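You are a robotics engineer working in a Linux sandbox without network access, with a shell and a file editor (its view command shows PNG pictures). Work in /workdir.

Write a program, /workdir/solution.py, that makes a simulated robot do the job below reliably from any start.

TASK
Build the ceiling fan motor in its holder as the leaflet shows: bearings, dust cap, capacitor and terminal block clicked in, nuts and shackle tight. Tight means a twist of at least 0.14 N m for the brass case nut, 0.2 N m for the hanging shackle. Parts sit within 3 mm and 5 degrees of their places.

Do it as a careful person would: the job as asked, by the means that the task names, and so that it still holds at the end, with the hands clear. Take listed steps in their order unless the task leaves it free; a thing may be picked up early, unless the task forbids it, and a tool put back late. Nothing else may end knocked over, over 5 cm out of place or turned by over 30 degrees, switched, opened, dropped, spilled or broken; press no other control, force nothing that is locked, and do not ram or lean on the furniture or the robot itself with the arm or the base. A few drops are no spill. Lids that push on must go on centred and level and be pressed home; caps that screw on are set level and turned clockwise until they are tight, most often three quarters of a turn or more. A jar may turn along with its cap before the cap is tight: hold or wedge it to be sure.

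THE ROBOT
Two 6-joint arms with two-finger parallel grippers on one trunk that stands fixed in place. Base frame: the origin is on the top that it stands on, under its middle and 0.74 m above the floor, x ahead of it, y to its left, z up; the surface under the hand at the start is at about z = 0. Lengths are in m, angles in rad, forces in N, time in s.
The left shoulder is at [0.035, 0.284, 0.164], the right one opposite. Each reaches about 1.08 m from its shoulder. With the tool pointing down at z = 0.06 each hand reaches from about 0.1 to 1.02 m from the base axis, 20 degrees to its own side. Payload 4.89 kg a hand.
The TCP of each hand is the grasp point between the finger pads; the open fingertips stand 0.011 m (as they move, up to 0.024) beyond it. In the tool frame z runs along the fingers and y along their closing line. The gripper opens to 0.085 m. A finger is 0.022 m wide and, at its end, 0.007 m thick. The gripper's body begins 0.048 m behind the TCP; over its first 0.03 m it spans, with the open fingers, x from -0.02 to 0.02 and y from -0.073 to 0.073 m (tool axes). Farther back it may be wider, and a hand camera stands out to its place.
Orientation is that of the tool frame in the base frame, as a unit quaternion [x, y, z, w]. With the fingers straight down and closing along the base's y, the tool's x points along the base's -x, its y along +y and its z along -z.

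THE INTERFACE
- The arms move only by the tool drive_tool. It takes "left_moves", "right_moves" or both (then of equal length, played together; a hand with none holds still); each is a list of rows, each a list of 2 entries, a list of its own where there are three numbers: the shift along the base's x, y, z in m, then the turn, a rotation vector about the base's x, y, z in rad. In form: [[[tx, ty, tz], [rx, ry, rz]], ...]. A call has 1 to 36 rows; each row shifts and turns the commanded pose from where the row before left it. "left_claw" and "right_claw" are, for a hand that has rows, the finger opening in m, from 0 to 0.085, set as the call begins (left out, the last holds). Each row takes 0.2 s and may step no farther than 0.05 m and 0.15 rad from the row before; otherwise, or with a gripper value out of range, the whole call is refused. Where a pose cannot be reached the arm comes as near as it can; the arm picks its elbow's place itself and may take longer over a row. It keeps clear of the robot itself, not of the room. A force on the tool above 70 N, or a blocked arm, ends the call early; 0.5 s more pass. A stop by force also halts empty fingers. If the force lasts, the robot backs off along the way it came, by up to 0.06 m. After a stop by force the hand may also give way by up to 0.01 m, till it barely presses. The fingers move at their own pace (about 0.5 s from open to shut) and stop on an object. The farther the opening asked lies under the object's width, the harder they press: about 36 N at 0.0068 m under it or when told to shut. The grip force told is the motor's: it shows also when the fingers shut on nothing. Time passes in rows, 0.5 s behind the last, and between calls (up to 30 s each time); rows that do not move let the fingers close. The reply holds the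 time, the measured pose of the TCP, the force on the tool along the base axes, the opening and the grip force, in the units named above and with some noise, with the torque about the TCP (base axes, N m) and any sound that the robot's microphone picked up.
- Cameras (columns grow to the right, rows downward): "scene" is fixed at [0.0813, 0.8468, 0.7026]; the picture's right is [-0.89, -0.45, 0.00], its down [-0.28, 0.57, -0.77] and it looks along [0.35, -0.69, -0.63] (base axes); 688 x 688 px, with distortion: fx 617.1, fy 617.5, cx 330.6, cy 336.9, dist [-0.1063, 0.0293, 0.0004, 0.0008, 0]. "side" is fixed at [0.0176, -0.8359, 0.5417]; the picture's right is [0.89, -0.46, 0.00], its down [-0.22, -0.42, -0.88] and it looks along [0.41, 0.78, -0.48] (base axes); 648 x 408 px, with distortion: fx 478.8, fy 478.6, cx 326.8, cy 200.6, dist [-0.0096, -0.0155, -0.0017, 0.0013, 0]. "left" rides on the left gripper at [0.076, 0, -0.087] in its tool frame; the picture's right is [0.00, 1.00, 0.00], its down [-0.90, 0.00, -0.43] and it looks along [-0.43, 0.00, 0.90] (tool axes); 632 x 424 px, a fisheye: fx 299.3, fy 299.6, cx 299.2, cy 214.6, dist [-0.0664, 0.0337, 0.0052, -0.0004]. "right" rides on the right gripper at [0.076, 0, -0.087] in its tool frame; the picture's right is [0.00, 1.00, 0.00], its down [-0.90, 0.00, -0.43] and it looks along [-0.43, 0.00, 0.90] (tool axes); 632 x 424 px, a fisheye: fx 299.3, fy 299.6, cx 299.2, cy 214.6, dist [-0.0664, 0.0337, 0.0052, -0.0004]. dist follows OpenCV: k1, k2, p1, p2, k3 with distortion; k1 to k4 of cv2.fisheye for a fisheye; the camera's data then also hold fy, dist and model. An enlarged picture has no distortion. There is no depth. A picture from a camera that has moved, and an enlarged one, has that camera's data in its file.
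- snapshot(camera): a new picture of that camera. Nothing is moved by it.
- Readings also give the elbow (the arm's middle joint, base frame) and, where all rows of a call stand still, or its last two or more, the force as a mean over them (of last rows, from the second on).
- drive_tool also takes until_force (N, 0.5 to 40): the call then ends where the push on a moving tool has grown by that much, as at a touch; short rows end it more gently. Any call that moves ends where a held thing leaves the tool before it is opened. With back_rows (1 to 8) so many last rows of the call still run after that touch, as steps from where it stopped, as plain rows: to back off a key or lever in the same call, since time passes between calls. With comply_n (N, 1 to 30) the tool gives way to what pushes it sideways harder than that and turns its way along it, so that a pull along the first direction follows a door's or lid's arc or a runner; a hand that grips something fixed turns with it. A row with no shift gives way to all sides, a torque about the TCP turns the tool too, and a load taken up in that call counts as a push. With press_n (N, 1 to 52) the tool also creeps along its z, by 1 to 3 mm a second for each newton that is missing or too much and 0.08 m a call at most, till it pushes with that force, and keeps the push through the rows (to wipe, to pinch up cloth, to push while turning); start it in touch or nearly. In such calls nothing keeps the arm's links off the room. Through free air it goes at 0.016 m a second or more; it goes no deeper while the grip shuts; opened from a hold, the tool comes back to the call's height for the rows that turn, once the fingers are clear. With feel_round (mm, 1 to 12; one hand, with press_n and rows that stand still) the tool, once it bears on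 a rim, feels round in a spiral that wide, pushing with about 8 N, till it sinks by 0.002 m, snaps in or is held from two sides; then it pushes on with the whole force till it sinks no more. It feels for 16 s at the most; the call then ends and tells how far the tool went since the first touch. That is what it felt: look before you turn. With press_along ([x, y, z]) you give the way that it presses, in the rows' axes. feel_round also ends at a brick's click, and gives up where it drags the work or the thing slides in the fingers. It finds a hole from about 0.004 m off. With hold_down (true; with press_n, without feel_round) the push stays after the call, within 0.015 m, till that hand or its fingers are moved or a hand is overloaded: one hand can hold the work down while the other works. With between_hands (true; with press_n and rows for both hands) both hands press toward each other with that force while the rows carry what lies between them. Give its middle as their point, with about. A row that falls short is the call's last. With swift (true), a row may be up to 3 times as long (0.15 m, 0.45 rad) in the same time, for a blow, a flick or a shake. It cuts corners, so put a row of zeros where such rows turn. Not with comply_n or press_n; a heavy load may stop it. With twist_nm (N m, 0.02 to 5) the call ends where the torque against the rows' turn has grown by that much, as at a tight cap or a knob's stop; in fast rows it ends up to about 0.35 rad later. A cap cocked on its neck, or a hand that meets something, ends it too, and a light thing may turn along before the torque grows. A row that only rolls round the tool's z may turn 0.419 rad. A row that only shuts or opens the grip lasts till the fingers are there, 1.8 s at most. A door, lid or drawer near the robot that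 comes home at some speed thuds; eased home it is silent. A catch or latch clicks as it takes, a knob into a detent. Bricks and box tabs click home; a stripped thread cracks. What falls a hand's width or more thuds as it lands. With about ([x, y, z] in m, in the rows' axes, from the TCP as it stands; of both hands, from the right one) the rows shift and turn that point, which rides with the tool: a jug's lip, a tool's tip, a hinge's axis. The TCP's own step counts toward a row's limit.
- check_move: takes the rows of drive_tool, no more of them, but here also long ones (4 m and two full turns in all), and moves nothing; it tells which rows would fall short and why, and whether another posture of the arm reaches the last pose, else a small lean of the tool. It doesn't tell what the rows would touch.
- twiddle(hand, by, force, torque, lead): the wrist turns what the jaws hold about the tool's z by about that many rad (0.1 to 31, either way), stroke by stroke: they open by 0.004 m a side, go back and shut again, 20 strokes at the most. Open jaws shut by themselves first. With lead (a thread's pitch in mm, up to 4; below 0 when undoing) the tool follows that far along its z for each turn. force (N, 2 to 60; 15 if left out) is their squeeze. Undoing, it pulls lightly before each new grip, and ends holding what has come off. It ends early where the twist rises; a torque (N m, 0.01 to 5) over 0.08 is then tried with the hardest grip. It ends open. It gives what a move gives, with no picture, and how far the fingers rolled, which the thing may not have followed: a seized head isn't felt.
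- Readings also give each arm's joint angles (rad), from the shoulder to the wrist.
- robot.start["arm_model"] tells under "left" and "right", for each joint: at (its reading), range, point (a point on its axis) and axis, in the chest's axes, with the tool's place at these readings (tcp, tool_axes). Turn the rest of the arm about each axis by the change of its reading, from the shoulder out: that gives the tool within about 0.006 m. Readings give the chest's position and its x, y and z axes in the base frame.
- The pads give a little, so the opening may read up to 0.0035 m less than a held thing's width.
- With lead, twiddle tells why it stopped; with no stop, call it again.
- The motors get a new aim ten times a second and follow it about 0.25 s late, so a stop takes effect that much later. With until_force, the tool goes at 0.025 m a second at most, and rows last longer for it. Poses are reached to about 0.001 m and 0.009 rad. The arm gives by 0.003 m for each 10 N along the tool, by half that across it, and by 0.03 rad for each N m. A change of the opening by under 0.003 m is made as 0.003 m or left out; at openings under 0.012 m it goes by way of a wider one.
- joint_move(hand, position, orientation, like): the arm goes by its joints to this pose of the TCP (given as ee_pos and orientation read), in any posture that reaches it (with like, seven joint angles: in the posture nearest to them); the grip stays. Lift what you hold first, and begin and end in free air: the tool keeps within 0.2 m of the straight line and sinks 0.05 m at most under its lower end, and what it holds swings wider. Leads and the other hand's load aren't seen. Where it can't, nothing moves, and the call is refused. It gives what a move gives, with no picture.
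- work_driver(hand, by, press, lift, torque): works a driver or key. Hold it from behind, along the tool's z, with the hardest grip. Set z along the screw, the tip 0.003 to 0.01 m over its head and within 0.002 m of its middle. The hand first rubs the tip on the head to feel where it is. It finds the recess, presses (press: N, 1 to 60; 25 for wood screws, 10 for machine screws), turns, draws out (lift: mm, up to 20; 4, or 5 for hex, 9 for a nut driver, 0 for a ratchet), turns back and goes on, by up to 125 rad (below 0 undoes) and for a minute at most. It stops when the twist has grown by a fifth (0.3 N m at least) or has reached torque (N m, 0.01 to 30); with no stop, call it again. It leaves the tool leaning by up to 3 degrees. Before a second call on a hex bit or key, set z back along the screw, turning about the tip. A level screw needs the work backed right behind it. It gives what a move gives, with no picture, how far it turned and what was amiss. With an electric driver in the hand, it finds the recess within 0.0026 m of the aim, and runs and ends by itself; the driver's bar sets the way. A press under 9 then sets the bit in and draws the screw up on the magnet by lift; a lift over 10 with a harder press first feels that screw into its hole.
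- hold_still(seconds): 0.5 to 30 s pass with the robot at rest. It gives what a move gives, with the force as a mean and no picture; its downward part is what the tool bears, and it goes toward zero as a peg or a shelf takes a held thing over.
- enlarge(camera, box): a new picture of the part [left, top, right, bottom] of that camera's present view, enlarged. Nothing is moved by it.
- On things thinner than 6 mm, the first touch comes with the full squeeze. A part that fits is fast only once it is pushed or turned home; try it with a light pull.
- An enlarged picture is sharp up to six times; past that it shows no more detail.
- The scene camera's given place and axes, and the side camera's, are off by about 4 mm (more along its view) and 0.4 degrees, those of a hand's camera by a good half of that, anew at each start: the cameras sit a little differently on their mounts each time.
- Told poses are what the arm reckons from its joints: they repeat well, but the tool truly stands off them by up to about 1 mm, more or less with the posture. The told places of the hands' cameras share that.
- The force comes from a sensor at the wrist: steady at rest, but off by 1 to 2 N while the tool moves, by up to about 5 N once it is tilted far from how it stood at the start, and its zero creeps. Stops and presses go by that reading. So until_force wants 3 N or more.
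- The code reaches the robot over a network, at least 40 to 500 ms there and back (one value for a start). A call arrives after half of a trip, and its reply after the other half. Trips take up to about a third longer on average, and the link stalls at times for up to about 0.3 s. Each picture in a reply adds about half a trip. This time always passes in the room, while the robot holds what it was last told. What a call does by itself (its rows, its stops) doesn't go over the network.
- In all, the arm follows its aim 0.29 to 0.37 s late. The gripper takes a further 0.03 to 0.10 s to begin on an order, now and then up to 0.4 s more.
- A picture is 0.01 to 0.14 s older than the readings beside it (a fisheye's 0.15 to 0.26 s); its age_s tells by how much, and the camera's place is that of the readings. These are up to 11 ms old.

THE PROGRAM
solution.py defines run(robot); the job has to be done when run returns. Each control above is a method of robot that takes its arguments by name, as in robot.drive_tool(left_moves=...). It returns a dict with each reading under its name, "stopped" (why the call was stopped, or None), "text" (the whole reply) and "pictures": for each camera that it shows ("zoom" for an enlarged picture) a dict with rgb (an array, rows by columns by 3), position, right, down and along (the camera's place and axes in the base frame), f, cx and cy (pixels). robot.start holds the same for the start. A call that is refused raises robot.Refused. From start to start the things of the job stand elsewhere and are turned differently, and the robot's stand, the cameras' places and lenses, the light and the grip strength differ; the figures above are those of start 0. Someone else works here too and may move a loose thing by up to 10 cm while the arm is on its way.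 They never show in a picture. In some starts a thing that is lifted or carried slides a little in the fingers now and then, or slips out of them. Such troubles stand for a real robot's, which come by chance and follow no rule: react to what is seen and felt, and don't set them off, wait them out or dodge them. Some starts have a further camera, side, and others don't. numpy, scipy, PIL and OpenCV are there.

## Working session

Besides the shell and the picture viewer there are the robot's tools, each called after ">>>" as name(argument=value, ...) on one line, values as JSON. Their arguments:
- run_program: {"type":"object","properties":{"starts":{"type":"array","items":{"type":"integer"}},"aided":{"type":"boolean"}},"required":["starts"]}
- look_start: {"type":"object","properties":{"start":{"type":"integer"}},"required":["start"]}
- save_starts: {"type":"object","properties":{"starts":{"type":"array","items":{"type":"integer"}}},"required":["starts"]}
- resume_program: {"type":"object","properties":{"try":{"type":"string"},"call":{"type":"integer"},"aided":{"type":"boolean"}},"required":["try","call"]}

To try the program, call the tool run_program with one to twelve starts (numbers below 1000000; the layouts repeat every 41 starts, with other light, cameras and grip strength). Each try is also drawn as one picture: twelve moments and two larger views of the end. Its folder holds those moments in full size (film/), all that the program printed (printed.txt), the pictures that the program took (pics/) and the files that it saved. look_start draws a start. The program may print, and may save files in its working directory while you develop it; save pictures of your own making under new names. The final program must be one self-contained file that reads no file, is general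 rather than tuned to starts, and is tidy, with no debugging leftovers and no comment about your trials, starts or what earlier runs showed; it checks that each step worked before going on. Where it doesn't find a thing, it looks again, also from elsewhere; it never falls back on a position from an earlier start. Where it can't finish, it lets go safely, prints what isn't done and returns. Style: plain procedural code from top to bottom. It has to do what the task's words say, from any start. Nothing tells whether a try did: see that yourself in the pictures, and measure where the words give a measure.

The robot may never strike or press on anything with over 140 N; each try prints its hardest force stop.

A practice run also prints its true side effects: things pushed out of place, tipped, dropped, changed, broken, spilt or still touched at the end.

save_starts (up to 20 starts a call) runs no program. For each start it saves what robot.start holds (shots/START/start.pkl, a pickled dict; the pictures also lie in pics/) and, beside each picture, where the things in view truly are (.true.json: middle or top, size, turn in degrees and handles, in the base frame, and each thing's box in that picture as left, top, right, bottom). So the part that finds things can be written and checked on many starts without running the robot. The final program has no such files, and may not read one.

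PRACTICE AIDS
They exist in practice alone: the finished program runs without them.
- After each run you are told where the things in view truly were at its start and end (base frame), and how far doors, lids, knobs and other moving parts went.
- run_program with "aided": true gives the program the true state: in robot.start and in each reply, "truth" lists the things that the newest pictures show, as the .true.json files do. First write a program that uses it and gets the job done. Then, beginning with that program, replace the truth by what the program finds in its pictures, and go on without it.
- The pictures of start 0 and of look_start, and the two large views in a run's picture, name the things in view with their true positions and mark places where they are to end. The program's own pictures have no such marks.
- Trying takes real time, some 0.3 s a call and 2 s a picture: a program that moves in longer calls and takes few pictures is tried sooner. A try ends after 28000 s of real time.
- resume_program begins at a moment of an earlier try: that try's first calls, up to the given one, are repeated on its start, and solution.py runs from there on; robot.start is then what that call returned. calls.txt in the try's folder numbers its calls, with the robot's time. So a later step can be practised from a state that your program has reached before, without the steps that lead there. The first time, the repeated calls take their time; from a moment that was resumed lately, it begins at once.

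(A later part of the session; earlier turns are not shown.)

```bash
cd /workdir && wc -l src/*.py dev/hooks.py dev/go.py && cat build.sh
```

```text
   190 src/10_arm.py
   152 src/20_shapes.py
   218 src/30_sight.py
   202 src/35_find.py
   294 src/40_move.py
   283 src/50_look.py
   195 src/60_grip.py
   115 src/70_handle.py
   283 src/80_fit.py
   157 src/90_job.py
    38 dev/hooks.py
    45 dev/go.py
  2172 total
#!/bin/bash
# build.sh            -> final solution.py ; build.sh dev/x.py -> dev build with hooks and that file appended
cd /workdir
if [ -z "$1" ]; then cat src/*.py > solution.py; else cat src/*.py dev/hooks.py "$@" > solution.py; fi
python3 -m py_compile solution.py && wc -l solution.py
```

```bash
cd /workdir && cat src/10_arm.py src/20_shapes.py
```

```text
from itertools import product

import cv2
import numpy as np
from scipy.ndimage import maximum_filter
from scipy.spatial import cKDTree
from scipy.spatial.transform import Rotation

MM = 0.001
UP = np.array([0., 0., 1.])
HANDS = ('right', 'left')
OTHER = {'left': 'right', 'right': 'left'}
MIRROR = {'left': np.array([1., -1., 1.]), 'right': np.ones(3)}
SHOULDER = np.array([0.06, -0.42, 0.164])
JOINT_LOW = np.array([-2.9, -1.6, 0.2, -1.1, 0.45, -2.95])
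JOINT_HIGH = np.array([2.9, 1.9, 2.8, 4.7, 2.7, 2.95])
CAMERA_AT = np.array([0.0757, 0., -0.087])
CAMERA_AXES = Rotation.from_euler('zy', [90, -25.5], degrees=True).as_matrix()
STILL = [[0, 0, 0], [0, 0, 0]]

W = {}


class Trouble(Exception):
    """A step did not work."""


class Missing(Trouble):
    """A part is not where it was thought to be."""


class Lost(Exception):
    """The job cannot be finished."""


# ---------------------------------------------------------------- geometry

def rot(v):
    return cv2.Rodrigues(np.asarray(v, float))[0]


def rotvec(R):
    return Rotation.from_matrix(R).as_rotvec()


def norm(v):
    return np.linalg.norm(v, axis=-1)


def unit(v):
    v = np.asarray(v, float)
    return v / (norm(v)[..., None] + 1e-12)


def cross(a, b):
    return np.array([a[1] * b[2] - a[2] * b[1], a[2] * b[0] - a[0] * b[2], a[0] * b[1] - a[1] * b[0]])


def level(angle):
    return np.array([np.cos(angle), np.sin(angle), 0.])


def frame(p=(0, 0, 0), R=None):
    T = np.eye(4)
    T[:3, 3] = p
    if R is not None:
        T[:3, :3] = R
    return T


def inverse(T):
    return frame(-T[:3, :3].T @ T[:3, 3], T[:3, :3].T)


def moved(T, points):
    return points @ T[:3, :3].T + T[:3, 3]


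def shifted(T, d):
    return frame(T[:3, 3] + d, T[:3, :3])


def turned(T, v, about=None):
    about = T[:3, 3] if about is None else about
    return frame(about + rot(v) @ (T[:3, 3] - about), rot(v) @ T[:3, :3])


def swing(a, b):
    """The shortest turn that takes direction a to direction b, as a rotation vector."""
    n = cross(a, b)
    return (unit(n) if norm(n) > 1e-9 else np.array([1., 0, 0])) * np.arctan2(norm(n), a @ b)


def heading(v):
    return np.arctan2(v[1], v[0])


def tilt_of(T):
    return np.arccos(np.clip(T[2, 2], -1, 1))


def downward(yaw, lean=0.):
    """Tool axes with the fingers down, leaning towards yaw. At a positive lean the camera is on the upper side."""
    return rot([0, 0, yaw]) @ rot([0, np.pi - lean, 0]) @ rot([0, 0, np.pi])


# ---------------------------------------------------------------- the arms' shape

def joints_for(hand, T):
    """The joint angles for a pose of the tool; None if it is out of reach."""
    m = MIRROR[hand]
    z, x = T[:3, 2] * m, T[:3, 0] * m
    w = T[:3, 3] * m - 0.242 * z - SHOULDER
    r = np.hypot(w[0], w[1])
    if r < 0.15:
        return None
    q1 = heading(w) - np.arcsin(0.134 / r)
    ahead, side = level(q1), level(q1 + np.pi / 2)
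    u = unit(cross(z, side))
    a, b = (w - 0.1 * u) @ ahead, (w - 0.1 * u)[2]
    c = (a * a + b * b - 0.425 ** 2 - 0.392 ** 2) / (2 * 0.425 * 0.392)
    if abs(c) > 1:
        return None
    q3 = np.arccos(c)
    q2 = np.arctan2(a, b) - np.arctan2(0.392 * np.sin(q3), 0.425 + 0.392 * c)
    q = np.array([q1, q2, q3, q2 + q3 + np.arctan2(u[2], u @ ahead), np.arccos(z @ side),
                  np.arctan2(x @ cross(u, z), -x @ u)])
    return q if np.all(q > JOINT_LOW) and np.all(q < JOINT_HIGH) else None


def arm_at(hand, q):
    """The tool's frame, and balls (x, y, z, radius) that fill the arm: 28 for its links, then 12 for its wrist."""
    ahead, side = level(q[0]), level(q[0] + np.pi / 2)
    elbow = SHOULDER + 0.425 * (ahead * np.sin(q[1]) + UP * np.cos(q[1]))
    wrist = elbow + 0.392 * (ahead * np.sin(q[1] + q[2]) + UP * np.cos(q[1] + q[2]))
    u = ahead * np.cos(q[3] - q[1] - q[2]) + UP * np.sin(q[3] - q[1] - q[2])
    z = side * np.cos(q[4]) + cross(side, u) * np.sin(q[4])
    x = cross(u, z) * np.sin(q[5]) - u * np.cos(q[5])
    w = wrist + 0.134 * side + 0.1 * u
    links = [(SHOULDER - 0.14 * UP, SHOULDER + 0.01 * UP, 0.072, 4),
             (SHOULDER + 0.06 * side, SHOULDER + 0.16 * side, 0.066, 4),
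             (0.9 * SHOULDER + 0.1 * elbow + 0.138 * side, elbow + 0.138 * side, 0.058, 9),
             (elbow + 0.01 * side, elbow + 0.16 * side, 0.064, 3),
             (0.9 * elbow + 0.1 * wrist, 0.15 * elbow + 0.85 * wrist, 0.046, 8),
             (wrist - 0.02 * side, wrist + 0.09 * side, 0.047, 4),
             (w - 0.125 * u, w - 0.04 * u, 0.047, 3),
             (w - 0.025 * z, w + 0.09 * z, 0.045, 5)]
    m = MIRROR[hand]
    balls = np.vstack([np.c_[np.linspace(a, b, n) * m, np.full(n, r)] for a, b, r, n in links])
    return frame((w + 0.242 * z) * m, np.c_[x * m, cross(z * m, x * m), z * m]), balls


def finger_reach(width):
    """How far the fingertips stand beyond the TCP at this opening."""
    return 0.0243 - 0.05715 + np.sqrt(0.05715 ** 2 - ((width - 0.012) / 2) ** 2)


def hand_boxes(width, shut=None):
    """Low and high corners of boxes that fill the hand while it shuts from width to shut. The pads come first."""
    shut = width if shut is None else shut
    tip, root = finger_reach(shut) / MM, finger_reach(width) / MM - 37.5
    a, b = shut / 2 / MM, width / 2 / MM
    finger = [(-11, a, root, 11, b + 7, tip), (-8, a + 7, root, 8, b + 14, tip - 6),
              (-14, a + 1, root - 22, 14, b + 36, root + 4)]
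    boxes = [box for x0, y0, z0, x1, y1, z1 in finger
             for box in ((x0, y0, z0, x1, y1, z1), (x0, -y1, z0, x1, -y0, z1))]
    span = 67 + b / 5
    boxes += [(-21, -span, -100, 21, span, -46), (-21, a - 8, -50, 21, b + 20, root - 8),
              (-21, -b - 20, -50, 21, 8 - a, root - 8), (-40, -32, -160, 40, 32, -98), (-26, -41, -160, 26, 41, -98),
              (-58, -22, -122, -30, 22, -80), (62, -17, -116, 101, 17, -79), (38, -8, -128, 75, 8, -100)]
    return np.array(boxes).reshape(-1, 2, 3) * MM


def box_gaps(boxes, points):
    """Distance of every point from every box."""
    middle, half = np.float32([boxes.mean(1), (boxes[:, 1] - boxes[:, 0]) / 2])[..., None]
    squares = 0
    for i, along in enumerate(np.ascontiguousarray(points.T, np.float32)):
        squares = squares + np.maximum(abs(along - middle[:, i]) - half[:, i], 0) ** 2
    return np.sqrt(squares)


def ball_gap(a, b):
    return (norm(a[:, None, :3] - b[:, :3]) - a[:, None, 3] - b[:, 3]).min()


def own_gap(T, balls, boxes):
    """How near the hand and wrist come to their own arm."""
    hand = box_gaps(boxes, moved(inverse(T), balls[:28, :3])) - balls[:28, 3]
    return min(hand.min(), ball_gap(balls[32:], balls[:17]))


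# ---------------------------------------------------------------- the parts' shapes (in mm, z up as they are fitted)

def lathe(*profile, at=(0, 0, 0), turn=(0, 0, 0), sides=32, stretch=(1, 1)):
    """A turned body. The profile runs outwards, up and inwards: (radius, height[, paint from here on])."""
    paint = []
    for point in profile:
        paint.append(point[2] if len(point) > 2 else paint[-1])
    rz = np.array([point[:2] for point in profile], float)
    a = (np.arange(sides) + 0.5) * 2 * np.pi / sides
    ring = np.c_[np.cos(a), np.sin(a)] * stretch * (1 + (np.pi / sides) ** 2 / 3 if sides > 6 else 1)
    grid = np.dstack([rz[:, None, :1] * ring, np.repeat(rz[:, 1:], sides, 1)])
    return (grid @ rot(turn).T + at) * MM, paint


def brick(x0, x1, y0, y1, z0, z1, paint):
    return lathe((0, z0, paint), (2 ** 0.5, z0), (2 ** 0.5, z1), (0, z1), sides=4,
                 at=((x0 + x1) / 2, (y0 + y1) / 2, 0), stretch=((x1 - x0) / 2, (y1 - y0) / 2))


def rod(r, z0, z1, paint, sides=16, **place):
    return lathe((0, z0, paint), (r, z0), (r, z1), (0, z1), sides=sides, **place)


def shape(pieces, step):
    """Faces of the pieces, and samples of their edges and of their skin, about step mm apart."""
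    faces, edges, skin = [], [], []
    for grid, paint in pieces:
        quads = np.stack([grid, np.roll(grid, -1, 1), np.roll(grid, (-1, -1), (0, 1)), np.roll(grid, -1, 0)], 2)
        normals = np.cross(quads[:, :, 2] - quads[:, :, 0], quads[:, :, 3] - quads[:, :, 1])
        real, normals, sides = norm(normals)[:, 0] > 1e-10, unit(normals), grid.shape[1]
        for i in np.flatnonzero(real):
            faces.append(quads[i])
            a, b, c, d = quads[i].transpose(1, 0, 2)
            crease = normals[i, 0] @ normals[i - 1, 0] < 0.93 or paint[i] != paint[i - 1]
            for p, q, beside, sharp in ((a, b, normals[i - 1], crease), (a, d, np.roll(normals[i], 1, 0), sides <= 6)):
                length = norm(q - p).max()
                if length > 1e-5 and np.abs(beside - normals[i]).max() + (q is b) * sharp > 1e-6:
                    count = int(length / step / MM) + 1
                    for s in (np.arange(count) + 0.5) / count:
                        edges.append(np.c_[p + s * (q - p), unit(q - p), normals[i], beside,
                                           np.full(sides, sharp), norm(q - p) / count])
            rows = int(norm(d - a).max() / step / MM) + 1
            for t in (np.arange(rows) + 0.5) / rows:
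                p, q = a + t * (d - a), b + t * (c - b)
                count = int(norm(q - p).max() / step / MM) + 1
                for s in (np.arange(count) + 0.5) / count:
                    skin.append(np.c_[p + s * (q - p), normals[i], norm(q - p) * norm(d - a) / count / rows,
                                      np.full(sides, list(PAINTS).index(paint[i]))])
    edges, skin = np.vstack(edges), np.vstack(skin)
    cloud = np.vstack([edges[edges[:, 12] > 0, :3], skin[:, :3]])
    cloud = cloud[np.unique(np.round(cloud / step / MM), axis=0, return_index=True)[1]]
    low, high = cloud.min(0), cloud.max(0)
    return dict(faces=np.vstack(faces), edges=edges, skin=skin, cloud=cloud, middle=(low + high) / 2,
                height=high[2], size=norm(cloud - (low + high) / 2).max(),
                paint=list(PAINTS)[np.argmax(np.bincount(skin[:, 7].astype(int), skin[:, 6] * (skin[:, 7] > 0)))])


# Each paint's ranges of log brightness, log red/green and log green/blue, against those of the bench top.
PAINTS = {'any': None,
          'brass': ((-1.6, 1.2), (-0.3, 0.25), (0.22, 2.0)),
          'yellow': ((-0.2, 1.0), (-0.25, 0.1), (0.2, 1.2)),
          'copper': ((-1.0, 0.6), (0.18, 0.8), (-0.1, 0.5)),
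          'coil': ((-1.5, 0.6), (0.2, 1.0), (0.1, 1.5)),
          'red': ((-0.6, 0.8), (0.12, 1.0), (-0.6, -0.02)),
          'blue': ((-0.7, 0.7), (-1.0, -0.3), (-1.3, -0.55)),
          'navy': ((-1.3, 0.1), (-0.6, -0.17), (-0.9, -0.33)),
          'black': ((-3.5, -0.65), (-0.5, 0.03), (-0.6, -0.03)),
          'white': ((-0.05, 1.3), (-0.45, -0.06), (-0.5, -0.05)),
          'steel': ((-0.4, 1.2), (-0.45, -0.09), (-0.55, -0.1)),
          'iron': ((-1.5, 0.2), (-0.45, -0.09), (-0.55, -0.1)),
          'grey': ((-3.5, 1.2), (-0.45, -0.07), (-0.55, -0.08)),
          'metal': ((-0.75, 1.2), (-0.45, -0.05), (-0.55, -0.07)),
          'wood': ((-1.0, 0.6), (-0.09, 0.1), (-0.11, 0.17))}

STUD_RADIUS = 73
STUDS = [level(a)[:2] * STUD_RADIUS for a in np.radians([0, 120, 240])]
FLANGE, STUD_TOP = 44, 64
WASHER_PITCH = 46


def bearing(bore, seal, outer, height, paint):
    return [lathe((bore + 0.7, 0, 'steel'), (seal[0], 0, paint), (seal[1], 0, 'steel'), (outer - 0.4, 0, 'any'),
                  (outer, 0.4), (outer, height - 0.4), (outer - 0.4, height, 'steel'), (seal[1], height, paint),
                  (seal[0], height, 'steel'), (bore + 0.7, height, 'any'), (bore, height - 0.7), (bore, 0.7))]


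def stud(x, y, foot=FLANGE):
    return lathe((0, foot, 'any'), (2.5, foot), (2.5, STUD_TOP - 1.6), (1.5, STUD_TOP), (0, STUD_TOP), at=(x, y, 0), sides=16)


def washer(z):
    return lathe((3.2, 0, 'steel'), (7.7, 0, 'any'), (8, 0.3), (8, 1.7), (7.7, 2, 'steel'), (3.2, 2, 'any'), (2.9, 1.7), (2.9, 0.3),
                 at=(0, 0, z))


def build_shapes():
    across = (np.pi / 2, 0, 0)
    case = [lathe((0, 12, 'any'), (50, 12), (62, 41), (80, 41), (80, 43), (79, FLANGE, 'iron'), (66, FLANGE, 'metal'),
                  (61.5, FLANGE, 'any'), (60.3, 42.8), (60.3, 34), (53.3, 34, 'iron'), (38, 16), (20.8, 16, 'any'), (20.8, 27),
                  (17.3, 27), (16.1, 25.9), (16.1, 21), (10.8, 21), (10.8, 16), (0, 16), sides=64)]
    case += [stud(x, y) for x, y in STUDS]
    upper_shaft = [(7.4, 72), (4.9, 72), (4.9, 139.5, 'grey'), (5, 152.5, 'any'), (4, 155.5), (0, 155.5)]
    pocket = [brick(-34.1, -32.1, -17.3, 17.3, 3, 7.8, 'navy'), brick(-15.9, -13.9, -17.3, 17.3, 3, 7.8, 'navy'),
              brick(-32.1, -15.9, -17.3, -15.3, 3, 7.8, 'navy'), brick(-32.1, -15.9, 15.3, 17.3, 3, 7.8, 'navy')]
    pieces = {
        'case': (case, 4),
        'holder': ([brick(-92, 92, -92, 92, 0, 10, 'any'),
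                    lathe((66, 10, 'any'), (86, 10), (86, 39), (66, 39), sides=48)], 4),
        'tray': ([brick(-65, 65, -75, 75, 0, 12, 'any'), brick(0, 8, -66, 66, 12, 20, 'any')]
                 + [rod(r, 12, 22, 'any', at=(x, y, 0)) for x, y, r in
                    ((-37, -22, 2.3), (-37, 14, 2.3), (-37, 50, 2.3), (45, -38, 4.5), (45, 14, 4.5), (45, 52, 6.5))], 4),
        'stand': ([lathe((11, 0, 'any'), (46, 0), (46, 19, 'wood'), (11, 19, 'any'), sides=48)], 4),
        'red bearing': (bearing(6.05, (8.15, 13.75), 16, 10, 'red'), 2.5),
        'blue bearing': (bearing(7.5, (9.9, 15), 17.5, 11, 'blue'), 2.5),
        'rotor ring': ([lathe((51, 0, 'any'), (57.3, 0), (57.3, 2.9), (59.9, 2.9), (59.9, 16.9), (57.3, 16.9, 'yellow'),
                              (57.3, 20), (51, 20, 'any'), (51, 16.9), (48.8, 16.9), (48.8, 2.9), (51, 2.9), sides=64)], 4),
        'stator': ([lathe((0, 0, 'any'), (5.9, 0), (5.9, 10), (10.5, 10), (10.5, 37.8), (7.4, 37.8), *upper_shaft),
                    lathe((10.5, 14.7, 'any'), (48.5, 14.7), (48.5, 26.8), (44, 26.8, 'coil'), (38, 31), (26, 31),
                          (19, 26.8, 'any'), (10.5, 26.8), sides=48)], 3),
        'shaft': ([lathe((0, 52, 'any'), (7.4, 52), *upper_shaft, at=(0, 0, 22))], 1.5),
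        'stud': ([stud(0, 0, 48.5)], 0.7),
        'stud in washer': ([stud(0, 0, 50.5), washer(48.5)], 0.7),
        'studs': ([stud(x, y) for x, y in STUDS], 1),
        'holes': ([rod(3, 4.45, 4.5, 'any', at=(x, y, 0)) for x, y in STUDS], 1),
        'spacer': ([lathe((8.3, 0, 'brass'), (10.7, 0), (10.7, 14), (8.3, 14), (7.65, 13.3), (7.65, 0.7))], 2.5),
        'cover': ([lathe((61, 0, 'any'), (63.5, 0), (63.5, 2, 'copper'), (80, 2), (80, 4.5), (63.9, 4.5), (63.9, 13),
                         (61.6, 16.5), (42, 22.5), (22, 25, 'any'), (22, 36.3), (21.4, 37), (18.7, 37), (17.7, 35.8),
                         (17.7, 30), (12, 30), (12, 23), sides=64)], 4),
        'washer': ([washer(0)], 1.5),
        'nut': ([lathe((0, 14, 'any'), (3, 14), (3, 0, 'brass'), (5.5, 0), (5.5, 16), (9.2, 16), (9.8, 16.9), (9.8, 27.1), (9.2, 28),
                       (0, 28))], 2),
        'dust cap': ([lathe((22.3, 0, 'any'), (25, 0), (25, 11), (23.9, 12, 'steel'), (8.25, 12, 'any'), (8.25, 10),
                            (22.3, 10))], 3),
        'carrier plate': ([lathe((5.2, 0, 'navy'), (40, 0), (40, 3), (9.4, 3), (9.4, 27.8), (5.2, 27.8, 'any'), sides=48),
                           lathe((12.7, 3, 'navy'), (14.7, 3), (14.7, 10), (12.7, 10), at=(25, 0, 0))] + pocket, 3),
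        'terminal block': ([brick(-7.7, 7.7, -15, 15, 0, 11.5, 'white')]
                           + [brick(-7.7, 7.7, y - 3.6, y + 3.6, 11.5, 17, 'white') for y in (-10.2, 0, 10.2)]
                           + [rod(2.3, 17, 17.1, 'any', 8, at=(x, y, 0)) for x in (-4, 4) for y in (-10, 0, 10)], 2),
        'capacitor': ([lathe((0, 0, 'white'), (11.8, 0), (12.6, 0.8), (12.6, 37.2), (11.8, 38), (11.2, 38, 'copper'), (0, 38)),
                       rod(2.5, 38, 42, 'any', 8)], 2.5),
        'sleeve': ([lathe((5.8, 0, 'black'), (9.4, 0), (9.4, 27), (5.8, 27), (5.15, 26.3), (5.15, 0.7))], 2.5),
        'canopy': ([lathe((41, 0, 'copper'), (43, 0), (43, 42), (36.7, 53.2), (14.6, 56), (14.6, 67.2), (13.8, 68),
                          (4.9, 68, 'any'), (4.9, 54), (41, 42), sides=48)], 4),
        'shackle': ([lathe((0, 14, 'any'), (5, 14), (5, 0, 'metal'), (12.5, 0), (12.5, 17), (0, 17)),
                     brick(-12, 12, -13.2, 13.2, 17, 21, 'metal'), brick(-12, 12, -13.2, -11.2, 21, 53.5, 'metal'),
                     brick(-12, 12, 11.2, 13.2, 21, 53.5, 'metal'),
                     rod(4.2, -16.2, 16.2, 'any', 8, at=(0, 0, 41.6), turn=across),
                     lathe((0, -11, 'black'), (13.3, -11), (13.3, -7), (9, -2), (9, 2), (13.3, 7), (13.3, 11), (0, 11),
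                           at=(0, 0, 41.6), turn=across, sides=24)], 2.5)}
    return {kind: shape(*made) for kind, made in pieces.items()}
```

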